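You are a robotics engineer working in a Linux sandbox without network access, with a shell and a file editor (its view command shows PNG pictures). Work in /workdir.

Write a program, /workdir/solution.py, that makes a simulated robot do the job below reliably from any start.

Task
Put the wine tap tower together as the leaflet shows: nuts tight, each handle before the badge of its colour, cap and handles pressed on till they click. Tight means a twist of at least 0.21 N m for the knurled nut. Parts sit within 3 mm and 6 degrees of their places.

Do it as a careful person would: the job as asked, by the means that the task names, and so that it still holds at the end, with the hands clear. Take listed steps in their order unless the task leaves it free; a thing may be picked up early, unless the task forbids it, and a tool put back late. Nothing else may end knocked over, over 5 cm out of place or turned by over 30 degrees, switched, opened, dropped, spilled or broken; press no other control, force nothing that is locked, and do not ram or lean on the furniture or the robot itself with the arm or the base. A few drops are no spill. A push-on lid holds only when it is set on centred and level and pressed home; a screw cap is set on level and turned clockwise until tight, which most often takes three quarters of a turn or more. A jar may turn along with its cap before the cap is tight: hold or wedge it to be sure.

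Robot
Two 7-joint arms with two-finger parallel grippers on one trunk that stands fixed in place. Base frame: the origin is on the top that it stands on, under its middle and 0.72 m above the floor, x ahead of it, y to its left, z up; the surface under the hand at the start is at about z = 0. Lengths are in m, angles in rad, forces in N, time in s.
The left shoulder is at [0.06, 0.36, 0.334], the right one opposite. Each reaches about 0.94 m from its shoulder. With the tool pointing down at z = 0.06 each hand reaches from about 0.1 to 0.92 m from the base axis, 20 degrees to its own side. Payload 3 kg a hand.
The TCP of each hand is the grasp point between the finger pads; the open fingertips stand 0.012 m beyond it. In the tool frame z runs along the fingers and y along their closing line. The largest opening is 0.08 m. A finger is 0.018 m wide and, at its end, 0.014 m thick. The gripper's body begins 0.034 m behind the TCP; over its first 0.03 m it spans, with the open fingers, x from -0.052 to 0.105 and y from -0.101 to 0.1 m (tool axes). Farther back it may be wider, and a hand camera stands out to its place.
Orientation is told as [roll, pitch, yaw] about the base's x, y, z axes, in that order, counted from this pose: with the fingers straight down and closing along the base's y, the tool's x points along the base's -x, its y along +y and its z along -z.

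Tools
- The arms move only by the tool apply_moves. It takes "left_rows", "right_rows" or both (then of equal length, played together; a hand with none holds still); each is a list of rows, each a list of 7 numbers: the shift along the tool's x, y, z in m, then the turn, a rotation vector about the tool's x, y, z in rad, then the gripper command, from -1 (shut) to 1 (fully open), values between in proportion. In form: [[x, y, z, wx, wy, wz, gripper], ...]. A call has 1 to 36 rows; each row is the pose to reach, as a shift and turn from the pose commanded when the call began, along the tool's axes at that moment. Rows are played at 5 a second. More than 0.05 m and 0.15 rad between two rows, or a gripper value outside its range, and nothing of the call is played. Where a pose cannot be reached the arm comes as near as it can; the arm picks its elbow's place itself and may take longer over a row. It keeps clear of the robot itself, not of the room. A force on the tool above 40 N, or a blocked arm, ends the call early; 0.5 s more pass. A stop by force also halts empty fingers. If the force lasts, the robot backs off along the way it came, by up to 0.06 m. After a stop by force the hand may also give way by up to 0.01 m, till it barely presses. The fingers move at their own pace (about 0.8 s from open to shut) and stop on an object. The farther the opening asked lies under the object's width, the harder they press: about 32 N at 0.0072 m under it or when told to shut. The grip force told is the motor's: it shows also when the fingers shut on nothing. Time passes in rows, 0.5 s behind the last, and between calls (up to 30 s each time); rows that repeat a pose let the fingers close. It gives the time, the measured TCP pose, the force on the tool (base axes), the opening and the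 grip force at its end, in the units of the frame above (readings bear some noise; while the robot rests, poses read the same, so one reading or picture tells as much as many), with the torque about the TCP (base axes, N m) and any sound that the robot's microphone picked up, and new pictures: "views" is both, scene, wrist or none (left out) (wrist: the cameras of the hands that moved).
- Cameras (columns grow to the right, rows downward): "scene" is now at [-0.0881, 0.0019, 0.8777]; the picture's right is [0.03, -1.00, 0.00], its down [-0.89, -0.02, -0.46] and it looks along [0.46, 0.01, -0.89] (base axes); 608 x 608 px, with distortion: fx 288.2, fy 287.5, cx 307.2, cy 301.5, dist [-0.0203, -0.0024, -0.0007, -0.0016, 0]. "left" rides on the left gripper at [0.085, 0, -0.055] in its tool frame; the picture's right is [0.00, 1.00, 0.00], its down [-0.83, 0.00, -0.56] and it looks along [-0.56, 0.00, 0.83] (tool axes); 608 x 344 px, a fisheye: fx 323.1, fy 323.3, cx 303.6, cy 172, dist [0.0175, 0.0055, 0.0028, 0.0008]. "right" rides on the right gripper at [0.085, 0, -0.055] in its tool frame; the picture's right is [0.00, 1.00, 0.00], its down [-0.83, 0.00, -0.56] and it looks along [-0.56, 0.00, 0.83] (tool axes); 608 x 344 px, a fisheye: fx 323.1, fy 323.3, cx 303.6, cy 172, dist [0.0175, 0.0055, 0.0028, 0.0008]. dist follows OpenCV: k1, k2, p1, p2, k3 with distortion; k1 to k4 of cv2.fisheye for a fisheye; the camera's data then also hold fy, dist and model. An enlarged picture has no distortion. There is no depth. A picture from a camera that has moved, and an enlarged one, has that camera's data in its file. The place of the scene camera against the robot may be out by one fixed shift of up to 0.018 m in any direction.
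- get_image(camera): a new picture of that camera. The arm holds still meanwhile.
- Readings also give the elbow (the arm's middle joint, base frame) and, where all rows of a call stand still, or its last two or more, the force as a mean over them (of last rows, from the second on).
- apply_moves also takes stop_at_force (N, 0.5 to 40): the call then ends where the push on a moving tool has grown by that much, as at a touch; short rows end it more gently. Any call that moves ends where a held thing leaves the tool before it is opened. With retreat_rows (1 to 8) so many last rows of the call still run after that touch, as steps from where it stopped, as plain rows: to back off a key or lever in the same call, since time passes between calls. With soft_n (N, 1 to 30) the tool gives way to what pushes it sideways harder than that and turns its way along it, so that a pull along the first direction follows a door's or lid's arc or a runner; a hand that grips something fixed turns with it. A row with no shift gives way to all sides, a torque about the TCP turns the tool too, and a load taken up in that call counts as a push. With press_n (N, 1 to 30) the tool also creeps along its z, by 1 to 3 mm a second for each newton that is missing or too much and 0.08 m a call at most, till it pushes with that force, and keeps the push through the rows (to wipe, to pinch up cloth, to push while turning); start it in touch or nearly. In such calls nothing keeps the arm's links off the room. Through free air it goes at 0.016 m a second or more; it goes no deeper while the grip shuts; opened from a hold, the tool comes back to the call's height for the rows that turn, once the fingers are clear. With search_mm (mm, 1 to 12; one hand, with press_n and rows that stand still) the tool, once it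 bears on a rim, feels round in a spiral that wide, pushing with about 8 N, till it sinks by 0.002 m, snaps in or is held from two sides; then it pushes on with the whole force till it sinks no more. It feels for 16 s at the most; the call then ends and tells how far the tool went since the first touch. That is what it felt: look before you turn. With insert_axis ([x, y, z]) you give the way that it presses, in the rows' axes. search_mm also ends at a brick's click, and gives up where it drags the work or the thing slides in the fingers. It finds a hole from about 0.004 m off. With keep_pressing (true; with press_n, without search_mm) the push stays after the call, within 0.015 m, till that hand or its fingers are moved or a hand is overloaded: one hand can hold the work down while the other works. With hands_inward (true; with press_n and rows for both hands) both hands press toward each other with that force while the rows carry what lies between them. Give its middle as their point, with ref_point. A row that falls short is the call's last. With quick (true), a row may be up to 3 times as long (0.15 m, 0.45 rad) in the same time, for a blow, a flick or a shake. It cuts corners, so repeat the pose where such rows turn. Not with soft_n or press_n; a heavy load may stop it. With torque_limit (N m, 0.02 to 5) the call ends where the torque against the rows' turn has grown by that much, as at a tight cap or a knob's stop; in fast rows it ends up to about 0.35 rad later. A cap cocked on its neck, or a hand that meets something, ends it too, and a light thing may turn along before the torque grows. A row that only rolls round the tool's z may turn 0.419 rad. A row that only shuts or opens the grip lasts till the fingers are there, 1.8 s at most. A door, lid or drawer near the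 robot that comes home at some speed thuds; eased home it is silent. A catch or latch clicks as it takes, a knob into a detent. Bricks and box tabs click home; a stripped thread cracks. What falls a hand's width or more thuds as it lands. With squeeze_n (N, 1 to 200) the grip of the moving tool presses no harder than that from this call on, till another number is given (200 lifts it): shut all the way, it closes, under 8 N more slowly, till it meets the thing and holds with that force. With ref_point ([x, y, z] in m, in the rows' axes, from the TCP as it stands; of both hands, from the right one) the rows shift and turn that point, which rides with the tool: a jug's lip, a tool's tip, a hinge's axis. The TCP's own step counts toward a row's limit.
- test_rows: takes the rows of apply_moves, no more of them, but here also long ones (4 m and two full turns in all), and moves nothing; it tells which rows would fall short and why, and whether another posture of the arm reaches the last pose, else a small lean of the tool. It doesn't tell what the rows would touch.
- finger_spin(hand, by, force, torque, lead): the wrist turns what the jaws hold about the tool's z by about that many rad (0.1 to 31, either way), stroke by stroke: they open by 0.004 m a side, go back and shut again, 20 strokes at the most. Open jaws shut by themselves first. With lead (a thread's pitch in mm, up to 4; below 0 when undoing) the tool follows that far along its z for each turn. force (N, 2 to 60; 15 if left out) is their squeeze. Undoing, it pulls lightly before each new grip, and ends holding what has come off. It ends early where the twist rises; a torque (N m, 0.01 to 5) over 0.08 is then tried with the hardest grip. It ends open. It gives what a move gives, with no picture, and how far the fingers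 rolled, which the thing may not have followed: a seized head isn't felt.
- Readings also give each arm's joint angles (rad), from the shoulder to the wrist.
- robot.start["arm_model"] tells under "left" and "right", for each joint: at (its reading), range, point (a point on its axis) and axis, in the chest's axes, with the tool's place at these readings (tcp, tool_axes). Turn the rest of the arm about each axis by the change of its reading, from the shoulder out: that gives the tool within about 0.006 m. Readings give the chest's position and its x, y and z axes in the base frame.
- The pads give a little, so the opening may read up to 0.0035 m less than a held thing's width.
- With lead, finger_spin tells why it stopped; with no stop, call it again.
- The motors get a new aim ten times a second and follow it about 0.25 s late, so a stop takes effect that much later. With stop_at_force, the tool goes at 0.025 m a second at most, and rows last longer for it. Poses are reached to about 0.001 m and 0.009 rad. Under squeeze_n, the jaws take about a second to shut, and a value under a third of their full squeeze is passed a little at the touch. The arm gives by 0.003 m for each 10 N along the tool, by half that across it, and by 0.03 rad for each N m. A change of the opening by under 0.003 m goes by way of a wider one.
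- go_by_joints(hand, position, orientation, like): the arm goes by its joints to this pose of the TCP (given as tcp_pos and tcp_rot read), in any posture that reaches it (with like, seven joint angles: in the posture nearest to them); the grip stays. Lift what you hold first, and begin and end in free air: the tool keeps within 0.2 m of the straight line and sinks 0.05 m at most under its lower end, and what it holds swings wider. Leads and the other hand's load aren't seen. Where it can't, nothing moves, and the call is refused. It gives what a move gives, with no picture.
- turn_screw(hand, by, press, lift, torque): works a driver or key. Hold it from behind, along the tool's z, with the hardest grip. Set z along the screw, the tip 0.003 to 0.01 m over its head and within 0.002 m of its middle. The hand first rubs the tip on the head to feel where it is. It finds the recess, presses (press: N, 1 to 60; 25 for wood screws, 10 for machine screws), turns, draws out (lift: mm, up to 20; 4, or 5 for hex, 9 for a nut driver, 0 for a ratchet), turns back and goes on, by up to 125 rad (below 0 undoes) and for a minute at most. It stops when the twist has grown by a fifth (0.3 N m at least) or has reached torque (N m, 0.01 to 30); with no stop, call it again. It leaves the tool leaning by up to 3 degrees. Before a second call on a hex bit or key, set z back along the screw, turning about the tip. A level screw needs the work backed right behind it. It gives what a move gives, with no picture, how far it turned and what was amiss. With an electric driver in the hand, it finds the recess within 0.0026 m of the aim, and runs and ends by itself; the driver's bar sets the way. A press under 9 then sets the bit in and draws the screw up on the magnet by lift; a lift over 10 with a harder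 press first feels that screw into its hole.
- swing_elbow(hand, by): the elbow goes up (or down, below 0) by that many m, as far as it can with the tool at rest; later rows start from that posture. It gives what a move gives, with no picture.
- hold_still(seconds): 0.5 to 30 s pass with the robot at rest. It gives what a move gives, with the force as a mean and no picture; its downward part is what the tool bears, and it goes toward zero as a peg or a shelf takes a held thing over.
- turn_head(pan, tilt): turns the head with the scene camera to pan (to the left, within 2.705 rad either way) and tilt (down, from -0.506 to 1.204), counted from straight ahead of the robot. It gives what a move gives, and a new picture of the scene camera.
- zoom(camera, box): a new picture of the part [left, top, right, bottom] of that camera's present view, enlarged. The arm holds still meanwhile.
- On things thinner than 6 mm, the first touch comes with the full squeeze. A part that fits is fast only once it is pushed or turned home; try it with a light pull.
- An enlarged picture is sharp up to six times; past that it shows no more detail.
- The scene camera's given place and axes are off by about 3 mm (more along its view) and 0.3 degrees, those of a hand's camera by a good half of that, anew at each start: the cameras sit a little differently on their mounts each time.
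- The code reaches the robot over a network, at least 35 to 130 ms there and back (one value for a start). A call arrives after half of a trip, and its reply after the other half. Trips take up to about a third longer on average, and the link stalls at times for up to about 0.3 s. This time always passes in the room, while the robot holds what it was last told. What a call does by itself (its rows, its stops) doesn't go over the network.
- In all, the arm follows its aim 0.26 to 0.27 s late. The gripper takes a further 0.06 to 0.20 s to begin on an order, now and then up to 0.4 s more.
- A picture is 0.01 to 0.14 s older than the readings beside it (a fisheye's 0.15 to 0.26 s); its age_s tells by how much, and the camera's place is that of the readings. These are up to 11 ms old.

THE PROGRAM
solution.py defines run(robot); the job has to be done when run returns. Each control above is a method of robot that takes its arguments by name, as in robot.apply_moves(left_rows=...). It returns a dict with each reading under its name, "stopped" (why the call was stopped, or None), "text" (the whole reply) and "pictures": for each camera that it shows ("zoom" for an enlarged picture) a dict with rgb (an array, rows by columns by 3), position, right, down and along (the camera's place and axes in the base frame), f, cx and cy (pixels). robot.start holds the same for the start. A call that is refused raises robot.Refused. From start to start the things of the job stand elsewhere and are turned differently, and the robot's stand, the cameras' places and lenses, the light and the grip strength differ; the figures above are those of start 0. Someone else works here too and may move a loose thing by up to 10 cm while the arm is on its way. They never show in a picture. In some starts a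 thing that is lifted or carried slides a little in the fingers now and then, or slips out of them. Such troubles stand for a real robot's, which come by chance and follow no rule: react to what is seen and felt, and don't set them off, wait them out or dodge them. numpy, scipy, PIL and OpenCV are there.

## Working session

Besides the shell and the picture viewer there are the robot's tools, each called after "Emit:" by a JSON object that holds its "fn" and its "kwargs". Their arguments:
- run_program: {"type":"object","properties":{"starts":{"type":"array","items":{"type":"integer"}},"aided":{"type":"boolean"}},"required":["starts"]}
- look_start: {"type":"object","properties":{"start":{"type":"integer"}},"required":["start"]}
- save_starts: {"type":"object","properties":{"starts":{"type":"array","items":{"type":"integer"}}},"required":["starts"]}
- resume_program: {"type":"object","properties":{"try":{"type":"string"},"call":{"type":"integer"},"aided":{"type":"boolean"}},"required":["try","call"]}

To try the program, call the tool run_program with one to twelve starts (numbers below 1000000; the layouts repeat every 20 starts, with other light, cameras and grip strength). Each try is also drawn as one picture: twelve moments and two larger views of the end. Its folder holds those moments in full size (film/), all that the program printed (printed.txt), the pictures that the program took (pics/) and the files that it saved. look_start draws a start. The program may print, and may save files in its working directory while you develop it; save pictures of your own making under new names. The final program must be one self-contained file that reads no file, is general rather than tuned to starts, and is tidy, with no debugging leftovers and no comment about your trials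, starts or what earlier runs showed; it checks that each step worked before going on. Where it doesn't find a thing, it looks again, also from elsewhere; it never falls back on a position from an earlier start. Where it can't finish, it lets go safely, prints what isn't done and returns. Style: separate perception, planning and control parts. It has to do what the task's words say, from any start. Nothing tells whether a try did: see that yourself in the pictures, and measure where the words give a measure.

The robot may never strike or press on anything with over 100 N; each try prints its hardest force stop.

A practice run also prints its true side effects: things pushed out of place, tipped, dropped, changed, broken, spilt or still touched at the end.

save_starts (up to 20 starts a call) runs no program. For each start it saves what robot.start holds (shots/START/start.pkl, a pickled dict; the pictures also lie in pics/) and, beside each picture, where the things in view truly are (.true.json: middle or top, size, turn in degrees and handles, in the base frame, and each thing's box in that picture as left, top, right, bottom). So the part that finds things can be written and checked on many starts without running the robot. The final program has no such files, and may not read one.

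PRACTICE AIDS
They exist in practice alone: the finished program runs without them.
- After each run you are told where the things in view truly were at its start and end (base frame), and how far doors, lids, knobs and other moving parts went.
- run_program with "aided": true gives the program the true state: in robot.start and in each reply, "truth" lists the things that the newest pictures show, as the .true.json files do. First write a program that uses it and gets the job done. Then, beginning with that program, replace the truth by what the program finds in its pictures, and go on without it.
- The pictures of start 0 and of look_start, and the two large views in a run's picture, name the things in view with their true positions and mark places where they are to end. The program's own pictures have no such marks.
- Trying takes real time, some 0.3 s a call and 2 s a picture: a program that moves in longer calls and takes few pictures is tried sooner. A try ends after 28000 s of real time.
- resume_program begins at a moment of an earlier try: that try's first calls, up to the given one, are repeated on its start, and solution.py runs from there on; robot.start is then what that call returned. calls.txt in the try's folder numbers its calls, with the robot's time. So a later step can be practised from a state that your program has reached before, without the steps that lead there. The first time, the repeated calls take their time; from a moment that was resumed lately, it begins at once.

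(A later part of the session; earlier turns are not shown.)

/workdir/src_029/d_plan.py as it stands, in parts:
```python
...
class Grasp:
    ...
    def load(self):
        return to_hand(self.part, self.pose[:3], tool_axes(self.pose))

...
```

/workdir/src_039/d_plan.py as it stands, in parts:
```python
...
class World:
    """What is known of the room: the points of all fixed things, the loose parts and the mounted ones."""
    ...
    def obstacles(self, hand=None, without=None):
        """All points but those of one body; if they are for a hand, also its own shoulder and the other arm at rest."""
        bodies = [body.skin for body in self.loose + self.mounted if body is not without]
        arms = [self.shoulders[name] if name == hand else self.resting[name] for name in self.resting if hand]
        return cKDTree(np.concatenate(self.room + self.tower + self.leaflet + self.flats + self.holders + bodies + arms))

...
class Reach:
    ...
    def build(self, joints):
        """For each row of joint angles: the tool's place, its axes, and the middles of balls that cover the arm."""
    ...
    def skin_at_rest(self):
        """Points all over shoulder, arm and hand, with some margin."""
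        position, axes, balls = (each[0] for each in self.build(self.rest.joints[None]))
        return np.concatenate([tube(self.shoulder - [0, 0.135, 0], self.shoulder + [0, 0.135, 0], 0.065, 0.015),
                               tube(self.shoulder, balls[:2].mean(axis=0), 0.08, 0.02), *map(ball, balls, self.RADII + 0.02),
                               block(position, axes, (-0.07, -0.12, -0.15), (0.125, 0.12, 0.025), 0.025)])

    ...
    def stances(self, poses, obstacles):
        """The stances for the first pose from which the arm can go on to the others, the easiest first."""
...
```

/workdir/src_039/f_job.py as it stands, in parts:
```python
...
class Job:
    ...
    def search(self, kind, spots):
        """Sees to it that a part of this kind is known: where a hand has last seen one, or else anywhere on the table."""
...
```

View /tmp/m.png

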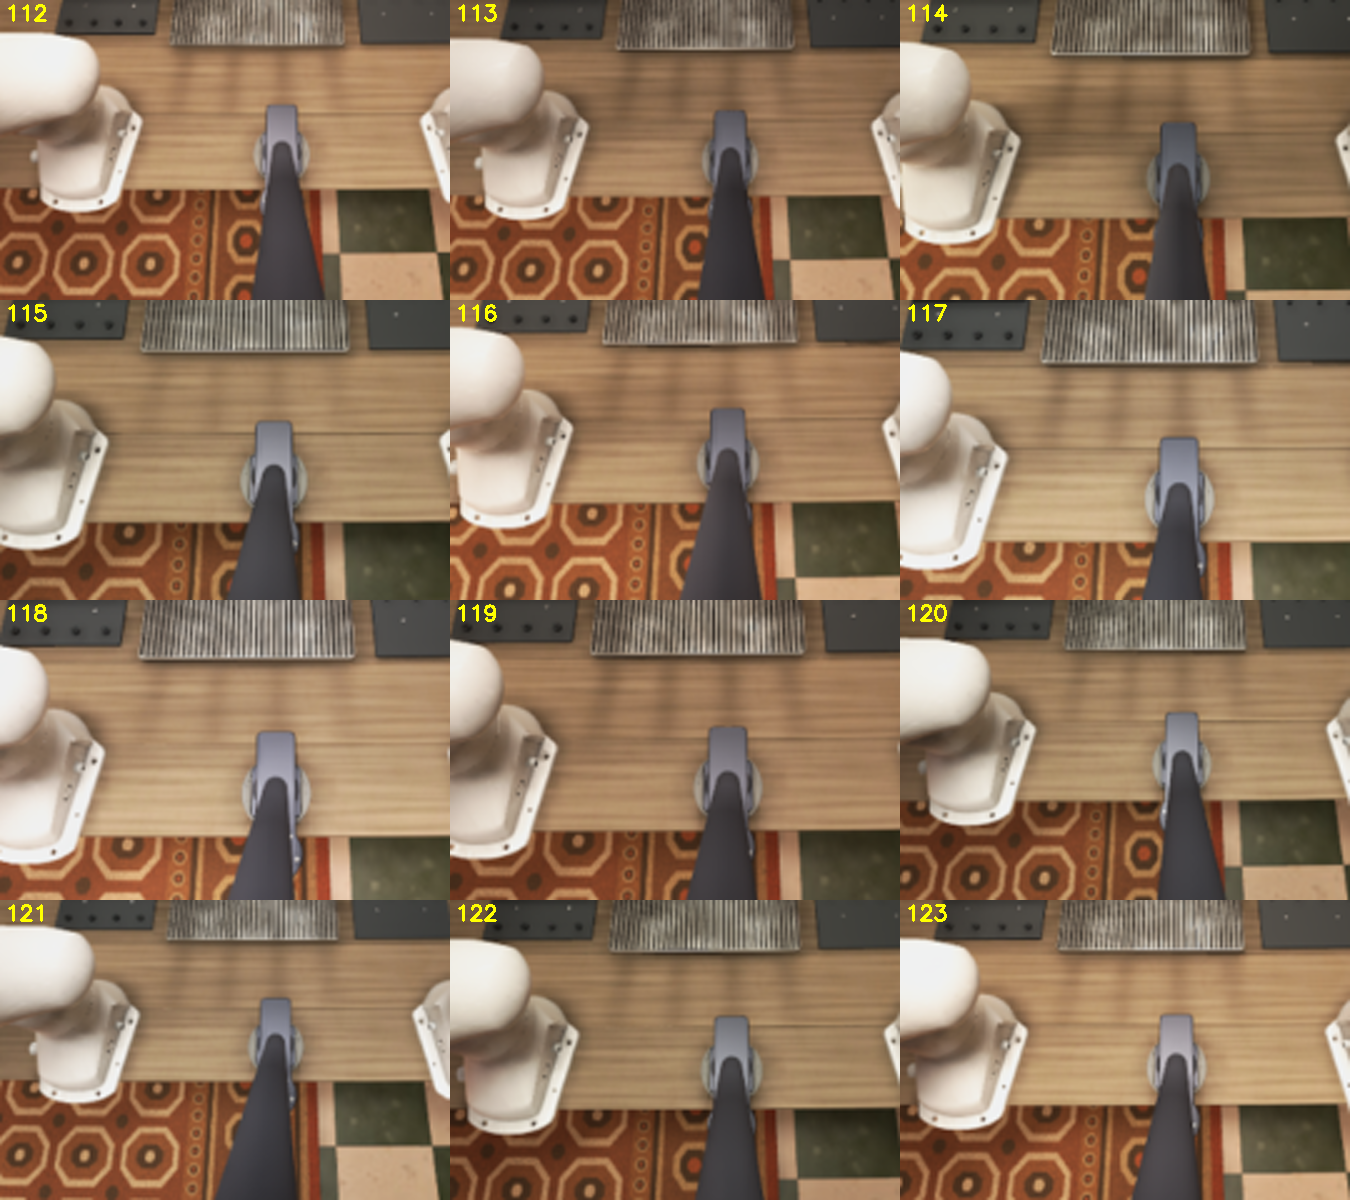

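```bash
cd /workdir && cat runs/039_start113/pics/936_zoom.json; python3 - <<'E'
import cv2,glob,json,numpy as np,os
ims=[]
for d in sorted(glob.glob('runs/039_*')):
    js=sorted(glob.glob(d+'/pics/*_zoom.json'),key=lambda f:int(os.path.basename(f).split('_')[0]))
    sc=[f for f in js if json.load(open(f))['position'][0]<0.05][-2]
    c=json.load(open(sc)); im=cv2.imread(sc[:-4]+'png')
    p=np.array([0.40,0.05,0.243])-c['position']; l=[p@np.array(c[k]) for k in ('right','down','along')]
    u,v=int(c['cx']+c['f']*l[0]/l[2]),int(c['cy']+c['f']*l[1]/l[2])
    im=cv2.copyMakeBorder(im,200,200,200,200,0)
    x=cv2.resize(im[v+200-100:v+200+100,u+200-150:u+200+110],None,fx=1.4,fy=1.4,interpolation=cv2.INTER_CUBIC); cv2.putText(x,d[-3:],(5,20),0,0.7,(0,255,255),2); ims.append(x)
cv2.imwrite('/tmp/m.png',np.vstack([np.hstack(ims[i:i+4]) for i in range(0,12,4)]))
E
```

```text
{"position": [-0.0886, 0.0001, 0.8772], "right": [0.0012, -1.0, 0.0], "down": [-0.8904, -0.0011, -0.4552], "along": [0.4552, 0.0006, -0.8904], "f": 694.9, "cx": 521.5, "cy": 288.8, "age_s": 0.03}
```

View /tmp/m.png

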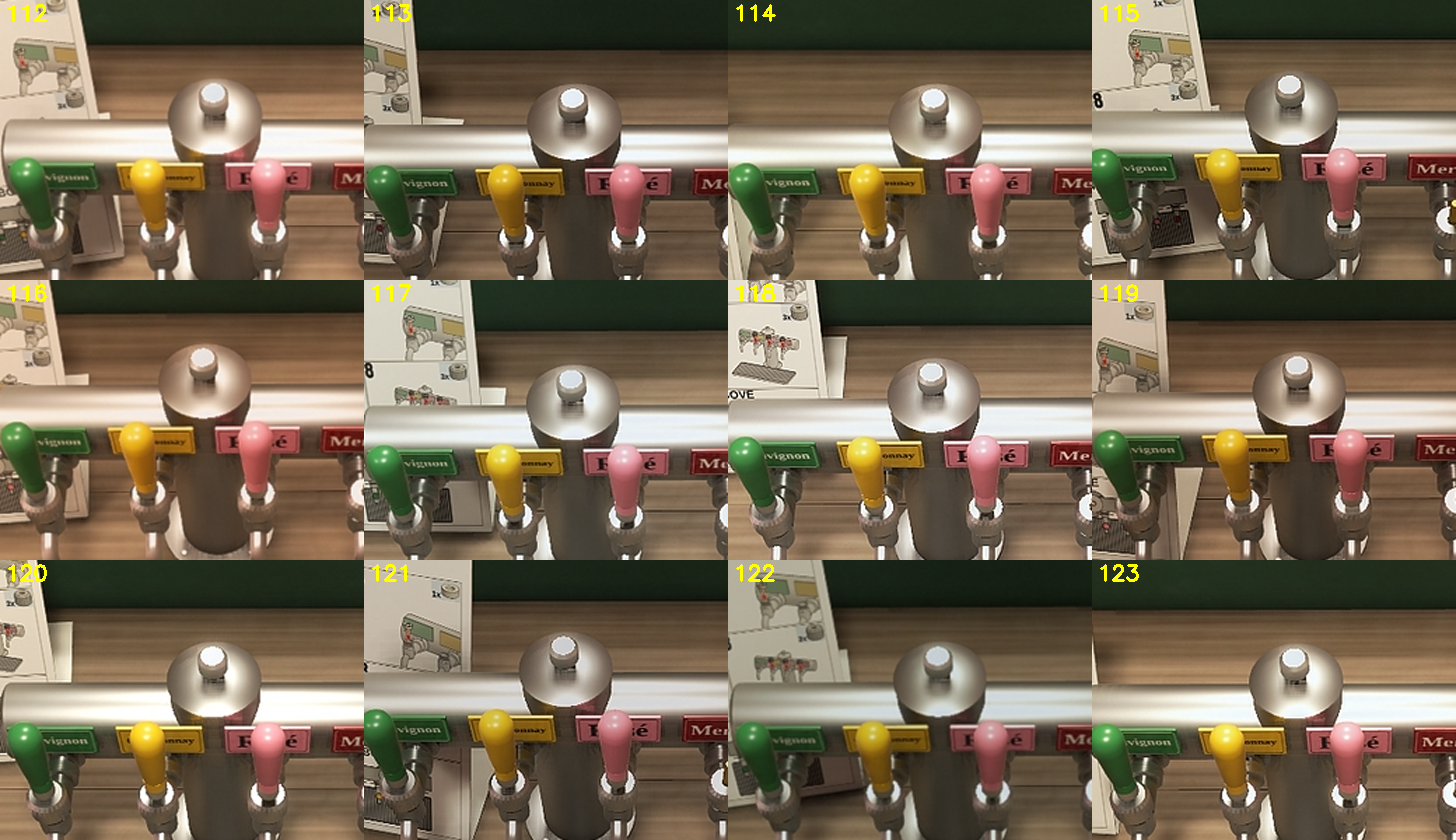

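```bash
cd /workdir && cat > dev/gone.py <<'E'
import cv2,glob,json,numpy as np,os,sys
ims=[]
for d in sorted(glob.glob(f'runs/{sys.argv[1]}_*')):
    calls=[l.split() for l in open(d+'/calls.txt')]
    names=[c[3] for c in calls]
    zs=sorted(glob.glob(d+'/pics/*_zoom.png'),key=lambda f:int(os.path.basename(f).split('_')[0]))
    zi=[i for i,n in enumerate(names) if n=='zoom']
    if len(zi)!=len(zs): print(d,len(zi),len(zs))
    for k,i in enumerate(zi):
        c=json.load(open(zs[k][:-3]+'json'))
        if c['position'][2]<0.2 and names[i+1]=='go_by_joints':
            print(d,calls[i],zs[k],c['position'])
            x=cv2.resize(cv2.imread(zs[k]),(400,400)); cv2.putText(x,d[-3:]+' '+calls[i][0],(5,20),0,0.7,(0,255,255),2); ims.append(x)
while len(ims)%3: ims.append(ims[0]*0)
cv2.imwrite('/tmp/m.png',np.vstack([np.hstack(ims[i:i+3]) for i in range(0,len(ims),3)]))
E
python3 dev/gone.py 039
```

```text
runs/039_start113 ['524', '798.9', 's', 'zoom'] runs/039_start113/pics/573_zoom.png [0.3519, -0.3323, 0.1282]
runs/039_start113 ['666', '1007.6', 's', 'zoom'] runs/039_start113/pics/720_zoom.png [0.3529, -0.3334, 0.1304]
runs/039_start113 ['686', '1040.6', 's', 'zoom'] runs/039_start113/pics/741_zoom.png [0.3533, -0.3325, 0.1301]
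runs/039_start115 ['185', '292.9', 's', 'zoom'] runs/039_start115/pics/215_zoom.png [0.167, -0.257, 0.1222]
runs/039_start119 ['402', '622.8', 's', 'zoom'] runs/039_start119/pics/444_zoom.png [0.2403, 0.4364, 0.1425]
```

View /tmp/m.png

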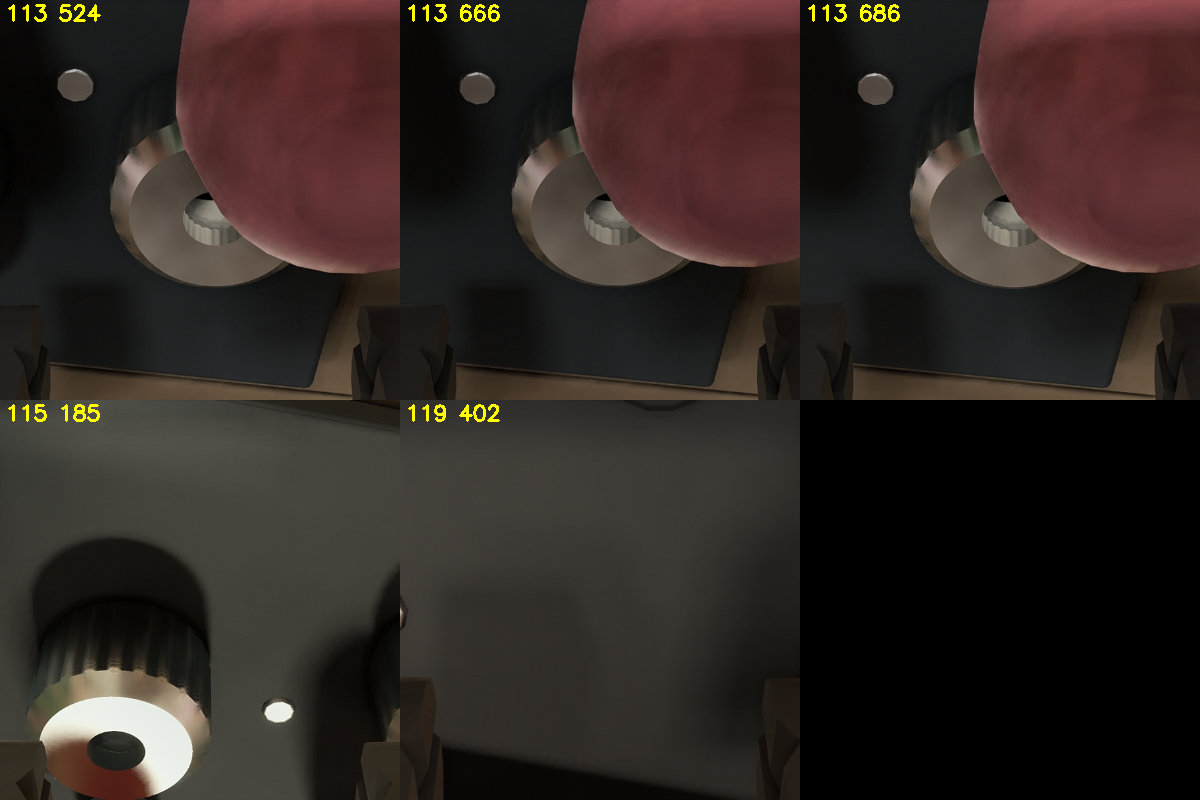

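```bash
cd /workdir && sed -n 1,98p src/d_plan.py
```

```text
# ======================================================================================
# Planning
# ======================================================================================

def tube(start, end, radius, spacing=0.006):
    length = np.linalg.norm(end - start)
    profile = np.array([(0, 0), (radius, 0), (radius, length), (0, length)])
    return start + skin(profile, spacing) @ frame_along(unit(end - start)).T


def ball(middle, radius):
    angles = np.linspace(0, math.pi, 9)
    return middle + skin(radius * np.stack([np.sin(angles), -np.cos(angles)], axis=1), 0.02)


def block(origin, axes, low, high, spacing=0.006):
    lines = [np.linspace(a, b, math.ceil((b - a) / spacing) + 1) for a, b in zip(low, high)]
    return origin + grid(*lines) @ axes.T


def fence(origin, axes, low, high, height):
    """The upper edge of a rim round a rectangle."""
    points = block(np.zeros(3), np.eye(3), (*low, height), (*high, height), 0.004)
    return origin + points[(np.isclose(points[:, :2], low) | np.isclose(points[:, :2], high)).any(axis=1)] @ axes.T


SNUG, AMPLE = 0.0008, 0.04              # the least room that will do, and the most that is measured
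BENCH_SIDE, BENCH_BACK = 0.605, 0.72    # the arms keep within these, as a wall may stand beside the bench and a ledge behind it


class World:
    """What is known of the room: the points of all fixed things, the loose parts and the mounted ones."""

    GIVE = 0.003        # flat supports count as this much lower, since the fingertips must come close to them

    def __init__(self, reaches, head):
        self.reaches = reaches
        self.room = [tube(reach.shoulder * [1, 1, 0], reach.shoulder, 0.085, 0.015) for reach in reaches.values()]
        self.room += [tube(np.zeros(3), head + 0.08 * UP, 0.06, 0.02), tube(np.zeros(3), 0.18 * UP, 0.092, 0.015),
                      grid([BENCH_BACK], span(BENCH_SIDE, 0.012), np.linspace(0, 0.16, 14))]
        self.shoulders = {hand: ball(reach.shoulder, 0.125) for hand, reach in reaches.items()}
        self.resting = {hand: reach.skin_at_rest() for hand, reach in reaches.items()}
        self.tower, self.leaflet, self.holders, self.loose, self.mounted = [], [], [], [], []
        self.flats = []     # the drip tray's grid, then the plates of the holders
        self.berths = []    # the places where a holder takes in the foot of a part
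        self.footings = None    # the flats, and the plan of all that stands on the table, to look things up in

    def set_tower(self, tower):
        axes, self.tower = tower.axes, []
        back, left = axes[:, 0], axes[:, 1]
        for tap in tower.taps:
            rim = tap.foot
            self.tower += [tube(rim - 0.015 * UP, rim, 0.011, 0.004), tube(rim - 0.05 * UP, rim - 0.012 * UP, 0.015),
                           tube(rim - 0.027 * UP, rim - 0.027 * UP + 0.07 * back, 0.016),
                           block(rim, axes, (-0.041, -0.008, -0.078), (-0.024, 0.008, -0.035)),
                           block(rim, axes, (-0.030, -0.008, -0.050), (-0.010, 0.008, -0.028)),
                           block(rim, axes, (0.052, -0.037, -0.012), (0.060, 0.037, 0.025))]
        top = tower.column.foot
        base, bar = top * [1, 1, 0], top - 0.054 * UP
        drip_tray = (-0.220, -0.180), (-0.062, 0.180)
        self.tower += [tube(base, top, 0.038, 0.008), tube(bar - 0.176 * left, bar + 0.176 * left, 0.034, 0.008),
                       tube(base, base + (0.005 - self.GIVE) * UP, 0.056, 0.008), fence(base, axes, *drip_tray, 0.018 - self.GIVE / 2)]
        self.flats = [block(base + (0.0125 - self.GIVE) * UP, axes, *((*corner, 0) for corner in drip_tray), 0.008)]

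    def set_leaflet(self, foot, axes):
        """The sheet, and the space under it, where its stand is."""
        sheet = block(foot, axes, (-0.002, -LEAFLET_WIDTH / 2, 0), (-0.002, LEAFLET_WIDTH / 2, LEAFLET_LENGTH), 0.01)
        self.leaflet = [sheet, np.linspace(sheet[::7], sheet[::7] * [1, 1, 0], 8).reshape(-1, 3)]

    def add_holders(self, tower):
        """The trays, which are where the parts stand in them."""
        standing = [part for part in self.loose if part.tilt < 0.1]
        self.berths = [part.foot for part in standing]
        levers = [part.foot * [1, 1, 0] for part in standing if part.kind is LEVER]
        handles = [part.foot * [1, 1, 0] for part in standing if part.kind.shape is HANDLE_SHAPE]
        plate = TRAY_HEIGHT - self.GIVE
        axes = row_axes(levers, tower.axes)
        for spot in levers:
            peg = spot - 0.080 * axes[:, 0]
            inward = spot + 0.008 * unit(np.mean(levers, axis=0) - spot + 1e-9)
            self.flats.append(block(spot, axes, (-0.104, -0.026, plate), (0.024, 0.026, plate)))
            self.holders += [block(inward, axes, (-0.015, -0.026, 0.016), (0.015, 0.026, 0.022), 0.005),
                             tube(peg + TRAY_HEIGHT * UP, peg + (0.016 - self.GIVE / 2) * UP, 0.0078, 0.003),
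                             tube(peg + 0.016 * UP, peg + 0.024 * UP, 0.004, 0.003)]
        axes = row_axes(handles, tower.axes)
        for spot in handles:
            self.flats.append(block(spot, axes, (-0.104, -0.026, plate), (0.124, 0.026, plate)))
            self.holders.append(tube(spot + TRAY_HEIGHT * UP, spot + 0.020 * UP, 0.004, 0.003))
        ring = skin(np.array([(0.035, 0.0), (0.041, 0.0), (0.041, 0.009), (0.035, 0.009)]), 0.005)
        self.holders += [part.foot + ring for part in standing if part.kind is CAP]
        fixed = np.concatenate(self.room + self.tower + self.flats + self.holders)
        self.footings = cKDTree(np.concatenate(self.flats)), cKDTree(fixed[fixed[:, 2] < 0.03, :2])

    def obstacles(self, hand=None, without=None):
        """All points but those of one body; if they are for a hand, also its own shoulder and the other arm at rest."""
        bodies = [body.skin for body in self.loose + self.mounted if body is not without]
        arms = [self.shoulders[name] if name == hand else self.resting[name] for name in self.resting if hand]
        return cKDTree(np.concatenate(self.room + self.tower + self.leaflet + self.flats + self.holders + bodies + arms))
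```

```bash
cd /workdir && grep -n "^class Reach" -A118 src/d_plan.py | cut -d- -f2- ; for d in runs/037_*; do grep -B6 "cannot come down" $d/printed.txt | grep -E "choose Seat|barred|fall short|refus" | cut -c1-260 | head -3; done | head -30
```

```text
221:class Reach:
    """The build of one arm. Each joint turns the axis of the joint before it into that of the joint after it."""

    UPPER_ARM, FOREARM, ELBOW, WRIST, HAND = 0.316, 0.384, 0.0825, 0.088, 0.207
    TRUNK = 0.10    # the robot keeps its elbows at least this far from its middle
    # How far the wrist is swung round the hand's axis, from the side that faces the shoulder, and whether it is bent the usual way.
    BENDS, SWINGS = grid([1, -1], span(1.2, 0.075)).T[..., None]
    RADII = np.array([0.062, 0.062, 0.063, 0.06, 0.05, 0.047, 0.06, 0.056, 0.054, 0.05, 0.05])

    def __init__(self, model, chest):
        self.shoulder = np.array(model["point"][1]) + chest
        self.limits = np.array(model["range"])
        self.mirror = math.copysign(1, model["axis"][0][2])
        self.senses = np.where(np.arange(7) % 2, 1, self.mirror)
        self.rest = self.unswung(np.array([*(self.shoulder + [0.42, 0, 0.46]), 0.0, -0.7]))

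    def postures(self, pose):
        """The joint angles for a pose, one row for each swing; not numbers where there are none."""
        _, across, along = tool_axes(pose).T
        end = pose[:3] - self.HAND * along
        wrist = swung(unit(cross(along, self.shoulder - end)), along, self.SWINGS)
        aside = cross(wrist, along)
        back = self.shoulder - end - self.WRIST * aside
        stretch, back = np.sqrt(dot(back, back)), unit(back)

        def splay(bone, other):
            """The angle between a bone and the line from shoulder to wrist."""
            cosine = (stretch ** 2 + bone ** 2 - other ** 2) / (2 * stretch * math.hypot(bone, self.ELBOW))
            return np.arccos(cosine) + math.atan2(self.ELBOW, bone)

        with np.errstate(invalid="ignore"):
            up, out = -dot(back, along), dot(back, aside)
            bend = np.arctan2(out, up) - self.BENDS * np.arccos(np.cos(splay(self.FOREARM, self.UPPER_ARM)) / np.hypot(up, out))
            forearm = swung(along, wrist, -bend)
            elbow = unit(cross(forearm, back))
            upper_arm = swung(-back, elbow, -splay(self.UPPER_ARM, self.FOREARM))
        shoulder = unit(cross(UP, upper_arm) + 1e-6 * elbow)
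        shoulder *= np.sign(dot(shoulder, elbow))
        axes = np.stack(np.broadcast_arrays([0, 1, 0], UP, shoulder, upper_arm, elbow, forearm, wrist, along, across), axis=1)
        before, own, after = axes[:, :-2], axes[:, 1:-1], axes[:, 2:]
        angles = np.arctan2(dot(cross(before, after), own), dot(before, after))[..., 0] * self.senses
        middle = self.limits.mean(axis=1)
        return middle + wrapped(angles - middle)

    def unswung(self, pose):
        return Stance(pose, self.postures(pose)[len(self.SWINGS) // 4])

    def build(self, joints):
        """For each row of joint angles: the tool's place, its axes, and the middles of balls that cover the arm."""
        axes = [np.array([0.0, 1.0, 0.0]), UP]
        for angle in (joints * self.senses).T:
            axes.append(swung(axes[-2], axes[-1], angle[:, None]))
        upper_arm, elbow_axis, forearm, wrist_axis, along, across = axes[3:]
        elbow = self.shoulder + self.UPPER_ARM * upper_arm + self.ELBOW * cross(elbow_axis, upper_arm)
        wrist = elbow + self.FOREARM * forearm - self.ELBOW * cross(elbow_axis, forearm)
        end = wrist - self.WRIST * cross(wrist_axis, along)
        bulge = self.mirror * wrist_axis
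        balls = [elbow + 0.055 * elbow_axis, elbow - 0.055 * elbow_axis, wrist - 0.30 * forearm, wrist - 0.22 * forearm,
                 wrist - 0.16 * forearm + 0.06 * bulge, wrist - 0.08 * forearm + 0.08 * bulge, wrist + 0.07 * bulge, wrist,
                 end, end - 0.04 * along, end + 0.06 * along]
        return end + self.HAND * along, np.stack([cross(across, along), across, along], axis=-1), np.stack(balls, axis=1)

    def bulge(self, start, end):
        """How far the tool strays from the straight line when all joints turn evenly."""
        places = self.build(np.linspace(start, end, 12))[0]
        return np.linalg.norm(places - np.linspace(places[0], places[-1], 12), axis=1).max()

    def skin_at_rest(self):
        """Points all over shoulder, arm and hand, with some margin."""
        position, axes, balls = (each[0] for each in self.build(self.rest.joints[None]))
        return np.concatenate([tube(self.shoulder - [0, 0.135, 0], self.shoulder + [0, 0.135, 0], 0.065, 0.015),
                               tube(self.shoulder, balls[:2].mean(axis=0), 0.08, 0.02), *map(ball, balls, self.RADII + 0.02),
                               block(position, axes, (-0.07, -0.12, -0.15), (0.125, 0.12, 0.025), 0.025)])

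    def arm_room(self, balls, obstacles):
        gaps = np.minimum(balls[..., 2], BENCH_SIDE - np.abs(balls[..., 1]))
        gaps[:, :2] = np.minimum(gaps[:, :2], np.linalg.norm(balls[:, :2, :2], axis=-1) - self.TRUNK)
        gaps = np.minimum(gaps, obstacles.query(balls, distance_upper_bound=AMPLE + self.RADII.max())[0])
        return np.minimum((gaps - self.RADII).min(axis=1), AMPLE)

    def slack(self, joints):
        return np.minimum(joints - self.limits[:, 0], self.limits[:, 1] - joints).min(axis=-1)

    def stances(self, poses, obstacles):
        """The stances for the first pose from which the arm can go on to the others, the easiest first."""
        postures = np.array([self.postures(pose) for pose in poses])
        slack = self.slack(postures).min(axis=0)
        twists = (self.BENDS * np.abs(self.SWINGS) + 1.5 * (1 - self.BENDS))[:, 0]
        twists, postures, slack = twists[slack > 0.04], postures[:, slack > 0.04], slack[slack > 0.04]
        if not len(twists):
            return []
        room = np.min([self.arm_room(self.build(joints)[2], obstacles) for joints in postures], axis=0)
        strains = 0.4 * twists + 0.15 * np.abs(postures[0, :, 2]) + 3 * np.maximum(0.16 - slack, 0) + 25 * np.maximum(0.025 - room, 0)
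        return [Stance(poses[0], postures[0, index], strains[index]) for index in np.argsort(strains) if room[index] > 0.005]

    def stance_like(self, pose, other):
        """The stance for a pose that differs least from the other one, or None."""
        postures = self.postures(pose)
        postures = postures[self.slack(postures) > 0.04]
        return Stance(pose, postures[np.linalg.norm(postures - other.joints, axis=1).argmin()]) if len(postures) else None


class Router:
    """Finds a way aside, up, across and down, on each leg of which all joints turn evenly."""

    LEAST_HEIGHT = 0.17     # of the hand on its way across: over any part that stands on the table
    ASIDE = [np.zeros(5)] + [np.array([*(distance * heading), 0, pitch])
                             for distance, pitch in ((0, 0.3), (0.035, 0), (0.07, 0), (0.07, 0.3), (0.12, 0))
                             for heading in headings(8 if distance else 1, math.pi / 2)]

    def __init__(self, reach, opening, obstacles, load=None):
        self.reach, self.opening, self.obstacles, self.load = reach, opening, obstacles, load
        self.known, self.ends = {}, []
        self.barred = []    # stances that the arm did not get to

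    def rooms(self, joints):
        """The tool's place and the room round arm, hand and load, for each row of joint angles in turn."""
        for angles, position, axes, balls in zip(joints, *self.reach.build(joints)):
            key = angles.round(4).tobytes()
[ 522  819.2] choose Seat nut left [ 0.249 -0.297  0.031  0.     0.   ] st 0.021 lean 0.00 skew 0.00 cr 0.0 above cost 2.00 1.0s
[ 526  828.1]    barred left [ 0.249 -0.297  0.067  0.     0.   ] [ 0.64  0.99  0.79  1.6  -0.84  0.93  1.74] from [ 0.284 -0.297  0.067  0.003  0.   ] [ 0.59  1.04  0.83  1.54 -0.88  0.97  1.7 ]
[ 529  831.8]    barred left [ 0.249 -0.297  0.067  0.     0.   ] [ 0.75  0.91  0.64  1.61 -0.67  0.86  1.67] from [ 0.284 -0.298  0.067 -0.003  0.002] [ 0.73  0.93  0.63  1.56 -0.65  0.87  1.6 ]
[ 638  974.1] choose Seat nut left [ 0.244 -0.299  0.032  0.     0.1  ] st 0.021 lean 0.10 skew 0.00 cr 0.0 above cost 1.96 0.9s
[ 642  982.8]    barred left [ 0.244 -0.299  0.068  0.     0.1  ] [ 0.65  0.98  0.77  1.58 -0.69  0.91  1.64] from [ 0.279 -0.299  0.068  0.002  0.1  ] [ 0.62  1.02  0.78  1.52 -0.7   0.95  1.59]
[ 645  986.6]    barred left [ 0.244 -0.299  0.068  0.     0.1  ] [ 0.56  1.08  0.92  1.56 -0.86  0.99  1.71] from [ 0.279 -0.299  0.068 -0.     0.103] [ 0.52  1.12  0.94  1.5  -0.88  1.04  1.66]
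[ 504  758.1] choose Seat nut left [ 0.243 -0.296  0.031  0.     0.1  ] st 0.021 lean 0.10 skew 0.00 cr 0.0 above cost 1.94 0.9s
[ 508  766.7]    barred left [ 0.243 -0.296  0.067  0.     0.1  ] [ 0.65  0.97  0.76  1.6  -0.68  0.9   1.64] from [ 0.279 -0.296  0.067  0.002  0.101] [ 0.61  1.02  0.78  1.54 -0.7   0.95  1.59]
[ 511  771.0]    barred left [ 0.243 -0.296  0.067  0.     0.1  ] [ 0.75  0.9   0.63  1.61 -0.53  0.85  1.56] from [ 0.278 -0.295  0.067  0.002  0.101] [ 0.73  0.92  0.61  1.56 -0.51  0.87  1.5 ]
[ 569  816.8] choose Seat nut left [ 0.244 -0.297  0.03   0.     0.1  ] st 0.021 lean 0.10 skew 0.00 cr 0.0 above cost 1.89 0.9s
[ 573  824.9]    barred left [ 0.244 -0.297  0.066  0.     0.1  ] [ 0.65  0.98  0.76  1.59 -0.68  0.9   1.64] from [ 0.279 -0.296  0.067  0.004  0.101] [ 0.61  1.02  0.78  1.53 -0.7   0.95  1.59]
[ 576  828.2]    barred left [ 0.244 -0.297  0.066  0.     0.1  ] [ 0.56  1.07  0.91  1.57 -0.85  0.98  1.71] from [ 0.28  -0.297  0.067  0.004  0.1  ] [ 0.52  1.12  0.93  1.52 -0.88  1.03  1.66]
[ 574  832.2] choose Seat nut left [ 0.248 -0.297  0.03   0.     0.   ] st 0.021 lean 0.00 skew 0.00 cr 0.0 above cost 1.99 1.2s
[ 578  841.1]    barred left [ 0.248 -0.297  0.066  0.     0.   ] [ 0.65  0.98  0.79  1.6  -0.84  0.93  1.74] from [ 0.284 -0.297  0.068 -0.002 -0.   ] [ 0.6   1.03  0.82  1.54 -0.87  0.97  1.69]
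[ 581  845.4]    barred left [ 0.248 -0.297  0.066  0.     0.   ] [ 0.75  0.9   0.64  1.61 -0.67  0.85  1.67] from [ 0.283 -0.297  0.067 -0.002 -0.   ] [ 0.74  0.93  0.62  1.56 -0.66  0.88  1.6 ]
[ 455  651.5] choose Seat nut left [ 0.25  -0.294  0.029  0.2    0.   ] st 0.021 lean 0.00 skew 0.00 cr 0.0 above cost 2.28 1.1s
[ 459  661.4]    barred left [ 0.25  -0.294  0.065  0.2    0.   ] [ 0.75  0.9   0.63  1.63 -0.67  0.84  1.86] from [ 0.285 -0.294  0.065  0.2   -0.   ] [ 0.74  0.92  0.61  1.57 -0.65  0.86  1.79]
[ 462  665.0]    barred left [ 0.25  -0.294  0.065  0.2    0.   ] [ 0.86  0.84  0.5   1.64 -0.52  0.8   1.79] from [ 0.285 -0.293  0.065  0.2    0.   ] [ 0.84  0.87  0.48  1.59 -0.5   0.82  1.72]
[ 411  629.0] choose Seat nut left [ 0.242 -0.292  0.031  0.     0.1  ] st 0.021 lean 0.10 skew 0.00 cr 0.0 above cost 1.93 1.4s
[ 415  639.8]    barred left [ 0.242 -0.292  0.067  0.     0.1  ] [ 0.65  0.96  0.76  1.61 -0.67  0.89  1.64] from [ 0.268 -0.268  0.067  0.002  0.101] [ 0.58  0.92  0.76  1.69 -0.67  0.86  1.6 ]
[ 418  643.5]    barred left [ 0.242 -0.292  0.067  0.     0.1  ] [ 0.56  1.05  0.9   1.6  -0.84  0.96  1.71] from [ 0.267 -0.268  0.067  0.002  0.101] [ 0.51  0.98  0.85  1.68 -0.78  0.91  1.66]
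[ 515  755.6] choose Seat nut left [ 0.238 -0.294  0.03   0.     0.2  ] st 0.021 lean 0.20 skew 0.00 cr 0.0 above cost 1.91 1.0s
[ 519  762.0]    barred left [ 0.238 -0.294  0.066  0.     0.2  ] [ 0.75  0.91  0.62  1.6  -0.4   0.85  1.46] from [ 0.238 -0.259  0.066  0.002  0.201] [ 0.72  0.81  0.59  1.77 -0.34  0.77  1.42]
[ 522  765.6]    barred left [ 0.238 -0.294  0.066  0.     0.2  ] [ 0.84  0.86  0.51  1.61 -0.26  0.83  1.39] from [ 0.238 -0.259  0.066 -0.     0.201] [ 0.81  0.77  0.48  1.77 -0.21  0.75  1.35]
[ 568  809.2] choose Seat nut left [ 0.238 -0.294  0.032  0.     0.2  ] st 0.021 lean 0.20 skew 0.00 cr 0.0 above cost 1.89 1.0s
[ 572  817.4]    barred left [ 0.238 -0.294  0.068  0.     0.2  ] [ 0.74  0.91  0.63  1.61 -0.4   0.86  1.46] from [ 0.239 -0.259  0.067  0.002  0.201] [ 0.72  0.81  0.59  1.77 -0.34  0.77  1.42]
[ 575  821.0]    barred left [ 0.238 -0.294  0.068  0.     0.2  ] [ 0.84  0.86  0.51  1.61 -0.26  0.83  1.39] from [ 0.238 -0.259  0.067  0.002  0.201] [ 0.82  0.76  0.48  1.77 -0.2   0.75  1.34]
```

```bash
cd /workdir && cat > dev/tbar.py <<'E'
exec(open('/workdir/dev/c35.py').read())
num=lambda s:np.array(s.split(),float)
bad,good=[],[]
for f in glob.glob('/workdir/runs/03[5678]_*/printed.txt'):
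    for l in open(f):
        m=re.search(r'barred (\w+) \[(.*?)\] \[(.*?)\] from \[(.*?)\] \[(.*?)\]',l)
        if m and (num(m[2])[1]<-0.2 if m[1]=='left' else num(m[2])[1]>0.2) and num(m[2])[0]<0.33 and num(m[2])[2]<0.2:
            bad.append((m[1],num(m[2]),num(m[3]))); good.append((m[1],num(m[4]),num(m[5])))
def feats(h,p,j):
    r,o=RE[h],RE['left' if h=='right' else 'right']
    b=r.build(j[None])[2][0]
    d=cKDTree(o.skin_at_rest()).query(b)[0]-r.RADII
    ds=np.linalg.norm(b-o.shoulder,axis=1)-r.RADII
    seg=cKDTree(np.linspace(o.shoulder-[0,0.135,0],o.shoulder+[0,0.135,0],60)).query(b)[0]-r.RADII
    seg2=cKDTree(np.linspace(o.shoulder-[0,0.07,0],o.shoulder+[0,0.07,0],60)).query(b)[0]-r.RADII
    tr=np.linalg.norm(b[:,:2],axis=1)-r.RADII
    return d.min(),d.argmin(),ds.min(),seg.min(),seg2.min(),tr[:2].min(),tr[2:].min()
for n,L in (('bad',bad),('good',good)):
    F=np.array([feats(*x) for x in L]); print(n,len(F)); print(np.percentile(F,[0,5,25,50,75,90,100],axis=0).T.round(3))
for p in ([0.243,-0.295,0.066,-0.4,-0.1],[0.243,-0.295,0.03,-0.4,-0.1],[0.244,-0.244,0.066,0,0.1],[0.244,-0.244,0.03,0,0.1],[0.27,-0.35,0.066,-0.4,-0.1]):
    w=World(RE,np.array([-0.088,0,0.878])); st=RE['left'].stances([np.array(p)],w.obstacles('left'))[0]; print(p,np.round(feats('left',p,st.joints),3))
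E
export OMP_NUM_THREADS=1 OPENBLAS_NUM_THREADS=1; python3 dev/tbar.py; grep -h "choose Seat nut" runs/037_*/printed.txt | cut -c30-130 | sort -k4,4 -n | awk 'NR%2==0' | head -40
```

```text
bad 92
[[0.003 0.009 0.019 0.025 0.035 0.043 0.051]
 [5.    6.    6.    6.    6.    6.    9.   ]
 [0.094 0.109 0.142 0.153 0.162 0.173 0.182]
 [0.061 0.072 0.081 0.087 0.098 0.105 0.113]
 [0.077 0.09  0.099 0.111 0.12  0.129 0.138]
 [0.066 0.107 0.139 0.178 0.21  0.237 0.273]
 [0.085 0.123 0.172 0.181 0.195 0.204 0.216]]
good 92
[[ 0.014  0.024  0.038  0.052  0.062  0.07   0.1  ]
 [ 5.     6.     6.     6.     6.     9.    10.   ]
 [ 0.11   0.154  0.165  0.176  0.185  0.206  0.288]
 [ 0.077  0.083  0.102  0.112  0.123  0.138  0.281]
 [ 0.081  0.111  0.122  0.137  0.147  0.156  0.281]
 [ 0.093  0.119  0.149  0.186  0.22   0.233  0.275]
 [ 0.116  0.144  0.17   0.191  0.209  0.22   0.239]]
[0.243, -0.295, 0.066, -0.4, -0.1] [0.027 6.    0.128 0.087 0.112 0.185 0.173]
[0.243, -0.295, 0.03, -0.4, -0.1] [0.04  6.    0.136 0.101 0.121 0.143 0.162]
[0.244, -0.244, 0.066, 0, 0.1] [0.026 6.    0.171 0.083 0.118 0.128 0.147]
[0.244, -0.244, 0.03, 0, 0.1] [0.048 6.    0.189 0.106 0.139 0.141 0.159]
[0.27, -0.35, 0.066, -0.4, -0.1] [0.026 6.    0.128 0.089 0.097 0.139 0.189]
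 left [ 0.256 -0.358  0.03   2.8    0.1  ] st 0.021 lean 0.10 skew 0.00 cr 0.0 above cost 2.51 1.1s
 left [ 0.24  -0.353  0.031  0.6    0.3  ] st 0.021 lean 0.30 skew 0.00 cr 0.0 above cost 2.14 0.9s
 left [ 0.252 -0.352  0.031  0.6    0.2  ] st 0.021 lean 0.20 skew 0.00 cr 0.0 above cost 2.18 0.8s
 left [ 0.251 -0.349  0.029  0.6    0.2  ] st 0.021 lean 0.20 skew 0.00 cr 0.0 above cost 2.28 1.3s
 left [ 0.259 -0.348  0.03   2.6    0.3  ] st 0.021 lean 0.30 skew 0.00 cr 0.0 above cost 2.81 3.1s
 left [ 0.271 -0.346  0.03  -2.8    0.1  ] st 0.021 lean 0.10 skew 0.00 cr 0.0 above cost 2.98 1.0s
 left [ 0.244 -0.299  0.032 -0.4   -0.1  ] st 0.021 lean -0.10 skew 0.00 cr 0.0 above cost 1.94 1.0s
 left [ 0.244 -0.297  0.03   0.     0.1  ] st 0.021 lean 0.10 skew 0.00 cr 0.0 above cost 1.89 0.9s
 left [ 0.248 -0.297  0.03   0.     0.   ] st 0.021 lean 0.00 skew 0.00 cr 0.0 above cost 1.99 1.2s
 left [ 0.249 -0.297  0.031  0.     0.   ] st 0.021 lean 0.00 skew 0.00 cr 0.0 above cost 2.00 1.0s
 left [ 0.243 -0.296  0.031  0.     0.1  ] st 0.021 lean 0.10 skew 0.00 cr 0.0 above cost 1.94 0.9s
 left [ 0.238 -0.294  0.03   0.     0.2  ] st 0.021 lean 0.20 skew 0.00 cr 0.0 above cost 1.91 1.0s
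 left [ 0.238 -0.294  0.032  0.     0.2  ] st 0.021 lean 0.20 skew 0.00 cr 0.0 above cost 1.89 1.0s
 left [ 0.25  -0.294  0.029  0.2    0.   ] st 0.021 lean 0.00 skew 0.00 cr 0.0 above cost 2.28 1.1s
 left [ 0.25  -0.294  0.03   2.6    0.2  ] st 0.021 lean 0.20 skew 0.00 cr 0.0 above cost 2.30 0.8s
 left [ 0.242 -0.292  0.031  0.     0.1  ] st 0.021 lean 0.10 skew 0.00 cr 0.0 above cost 1.93 1.4s
 left [ 0.271 -0.292  0.031  3.     0.3  ] st 0.021 lean 0.30 skew 0.00 cr 0.0 above cost 2.65 0.5s
 left [ 0.245 -0.248  0.03   0.4    0.   ] st 0.021 lean 0.00 skew 0.00 cr 0.0 above cost 2.16 1.9s
 left [ 0.266 -0.245  0.03   0.2   -0.3  ] st 0.021 lean -0.30 skew 0.00 cr 0.0 above cost 2.39 0.9s
 left [ 0.246 -0.244  0.031  0.     0.1  ] st 0.021 lean 0.10 skew 0.00 cr 0.0 above cost 2.33 2.2s
 left [ 0.249 -0.243  0.032  0.4    0.   ] st 0.021 lean 0.00 skew 0.00 cr 0.0 above cost 2.20 1.7s
 left [ 0.262 -0.242  0.031  0.    -0.2  ] st 0.021 lean -0.20 skew 0.00 cr 0.0 above cost 2.25 2.0s
 left [ 0.271 -0.24   0.031 -3.     0.3  ] st 0.021 lean 0.30 skew 0.00 cr 0.0 above cost 2.84 1.3s
 left [ 0.256 -0.196  0.03   0.    -0.2  ] st 0.021 lean -0.20 skew 0.00 cr 0.0 above cost 1.90 1.2s
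 left [ 0.245 -0.193  0.03  -0.6    0.1  ] st 0.021 lean 0.10 skew 0.00 cr 0.0 above cost 1.89 1.6s
 left [ 0.252 -0.19   0.031  0.    -0.1  ] st 0.021 lean -0.10 skew 0.00 cr 0.0 above cost 1.92 1.3s
 left [ 0.233 -0.187  0.029  0.     0.1  ] st 0.021 lean 0.10 skew 0.00 cr 0.0 above cost 1.61 1.9s
 left [ 0.263 -0.186  0.031  0.    -0.3  ] st 0.021 lean -0.30 skew 0.00 cr 0.0 above cost 2.01 1.4s
 left [ 0.266 -0.181  0.031  0.    -0.3  ] st 0.021 lean -0.30 skew 0.00 cr 0.0 above cost 2.15 1.1s
 None 0.1s
 None 0.1s
 None 0.1s
 None 0.1s
 None 0.1s
 None 0.1s
 None 0.2s
```

```bash
cd /workdir && sed -n '/^class Cameras/,$p' src/c_find.py; grep -n "def hides" -A14 src/a_models.py; sed -n '/^def rate/,/^def sweep/p' src/b_vision.py | head -70
```

```text
class Cameras:
    """Takes enlarged pictures of places, and keeps the errors of the cameras' mounts."""

    def __init__(self, link, arms):
        self.link, self.arms = link, arms
        self.errors = {name: np.zeros(6) for name in ("scene", *arms)}
        self.lenses = {}
        for name in self.errors:
            self.note(name, link.robot.start["pictures"][name])

    def carrier(self, name):
        return (self.arms[name].position, self.arms[name].axes) if name in self.arms else (np.zeros(3), np.eye(3))

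    def note(self, name, picture):
        position, axes = self.carrier(name)
        self.lenses[name] = (picture, (picture["position"] - position) @ axes,
                             axes.T @ np.stack([picture["right"], picture["down"], picture["along"]], axis=1))

    def shift_head(self, rough, measured):
        """Corrects the place of the head's camera by where it saw the tower."""
        _, eye, axes = self.lenses["scene"]
        self.errors["scene"][:3] = (true_eye(eye, rough, measured) - eye) @ axes

    def turn_head(self, pan, tilt):
        self.note("scene", self.link.call("turn_head", pan=pan, tilt=tilt)["pictures"]["scene"])

    def view(self, name, target, radius, known=()):
        """A picture of what lies within that radius of the target. known: bodies that may hide some of it."""
        picture, mount, mount_axes = self.lenses[name]
        position, axes = self.carrier(name)
        x, y, z = (target - position - axes @ mount) @ axes @ mount_axes
        fisheye, off = picture.get("model") == "fisheye", math.hypot(x, y) + 1e-9
        stretch = math.atan2(off, z) / off if fisheye else 1 / max(z, 0.05)
        size = np.array(picture["rgb"].shape[1::-1])
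        half = int(np.clip(picture["f"] * radius / math.hypot(off, z) * (1 if fisheye else 1.1), 40, size.min() // 2))
        middle = np.clip(np.array([picture["cx"], picture["cy"]]) + picture["f"] * stretch * np.array([x, y]), half, size - half)
        box = [int(edge) for edge in (*(middle - half), *(middle + half))]
        screens = [body.hides for body in known]
        if name in self.arms:
            screens.append(behind_fingers(position, axes, self.arms[name].width))
        return View(self.link.call("zoom", camera=name, box=box)["pictures"]["zoom"], self.errors[name], screens)


271:    def hides(self, eye, points):
272-        steps = np.arange(0.0005, 0.07, 0.001)[:, None]
273-        return self.kind.shape.contains((points[:, None] + unit(eye - points)[:, None] * steps - self.foot) @ frame_along(self.axis)).any(axis=1)
274-
275-    def share_in(self, other):
276-        """How much of it would be inside the other body."""
277-        return other.kind.shape.contains((self.place(self.kind.shape.core) - other.foot) @ frame_along(other.axis)).mean()
278-
279-    def moved(self, shift, rotation=np.eye(3), pivot=np.zeros(3)):
280-        return replace(self, foot=pivot + shift + rotation @ (self.foot - pivot), axis=rotation @ self.axis)
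281-
282-    def tilted(self, axis, pivot=0.5):
283-        """Turned about the point at that share of its height."""
284-        height = pivot * self.kind.shape.height
285-        return replace(self, foot=self.at(height) - height * axis, axis=axis)
def rate(body, views):
    """How well the pictures bear out that the body is there, from about 0 to 1."""
    total, count = 0.0, 0
    for view in views:
        points, normals = view.outline(body)
        if len(points) > 15:
            total += len(points) * view.agreement(view.pixel(points), normals, 0.0003 * view.scale(body.middle))
            count += len(points)
    return float(total / max(count, 1))


def best_shift(body, views, shifts, step):
    """The body, moved by that one of the shifts which suits the pictures best. step: how far apart the shifts lie."""
    total = np.zeros(len(shifts))
    for view in views:
        points, normals = view.outline(body)
        if len(points) > 15:
            few = slice(None, None, math.ceil(len(points) / 120))
            total += view.agreement(view.pixel(points[few] + shifts[:, None]), normals[few], 0.5 * step * view.scale(body.middle))
    return replace(body.moved(shifts[total.argmax()]), score=total.max() / len(views))


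def solve(misfits, doubt, tolerance):
    """The change that brings the misfits down. doubt: how large each of its numbers is likely to be."""
    def residuals(change):
        errors = misfits(change * doubt) / tolerance
        return np.concatenate([np.sign(errors) * np.sqrt(np.log1p(errors ** 2)) * 0.35, change])
    return least_squares(residuals, np.zeros(len(doubt)), max_nfev=15).x * doubt


def refine(body, views, doubt, axes=np.eye(3), pivot=None, reaches=(0.0012, 0.0007, 0.0004, 0.0003)):
    """Fits the body to the edges. doubt: how far it may be shifted along, and turned about, the given axes."""
    pivot = body.middle if pivot is None else pivot
    fitted, change = body, np.zeros(6)
    for reach in reaches:
        traces = [view.trace(fitted, reach) for view in views]
        if sum(len(points) for points, _, _ in traces) < 10:
            break
        back = turn(axes @ change[3:])
        traces = [((points - pivot - axes @ change[:3]) @ back, *rest) for points, *rest in traces]

        def misfits(trial):
            rotation, origin = turn(axes @ trial[3:]), pivot + axes @ trial[:3]
            return np.concatenate([view.misfit(origin + points @ rotation.T, *rest) for view, (points, *rest) in zip(views, traces)])

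        change = solve(misfits, np.array(doubt), reach / 4)
        fitted = body.moved(axes @ change[:3], turn(axes @ change[3:]), pivot)
    return replace(fitted, score=rate(fitted, views))


def calibrate(views, body, camera_doubt, body_doubt):
    """Finds a camera's error, and the body's place, from its pictures of that one upright body."""
    sightings = [refine(best_shift(body, [view], grid(span(0.012, 0.0005), span(0.012, 0.0005), [0]), 0.0005), [view],
                        [0.002, 0.002, 0.002, 1e-6, 1e-6, 1e-6]) for view in views]
    traces = [(view, view.trace(seen, 0.0003), seen.foot) for view, seen in zip(views, sightings) if seen.score > 0.45]
    if len(traces) < 4:
        raise Trouble(f"the hand's camera does not find the {body.kind.name}")

    def misfits(change):
        for view in views:
            view.correct(change[:6])
        return np.concatenate([view.misfit(points - foot + body.foot + change[6:], *rest) for view, (points, *rest), foot in traces])

    doubt = np.array([*camera_doubt, *body_doubt])
    change = least_squares(lambda trial: np.concatenate([misfits(trial * doubt) / 0.0003, trial]), np.zeros(9), loss="soft_l1").x * doubt
    if np.median(np.abs(misfits(change))) > 0.0003:
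        raise Trouble("the pictures of the hand's camera do not agree")
    return change[:6], body.moved(change[6:])
```

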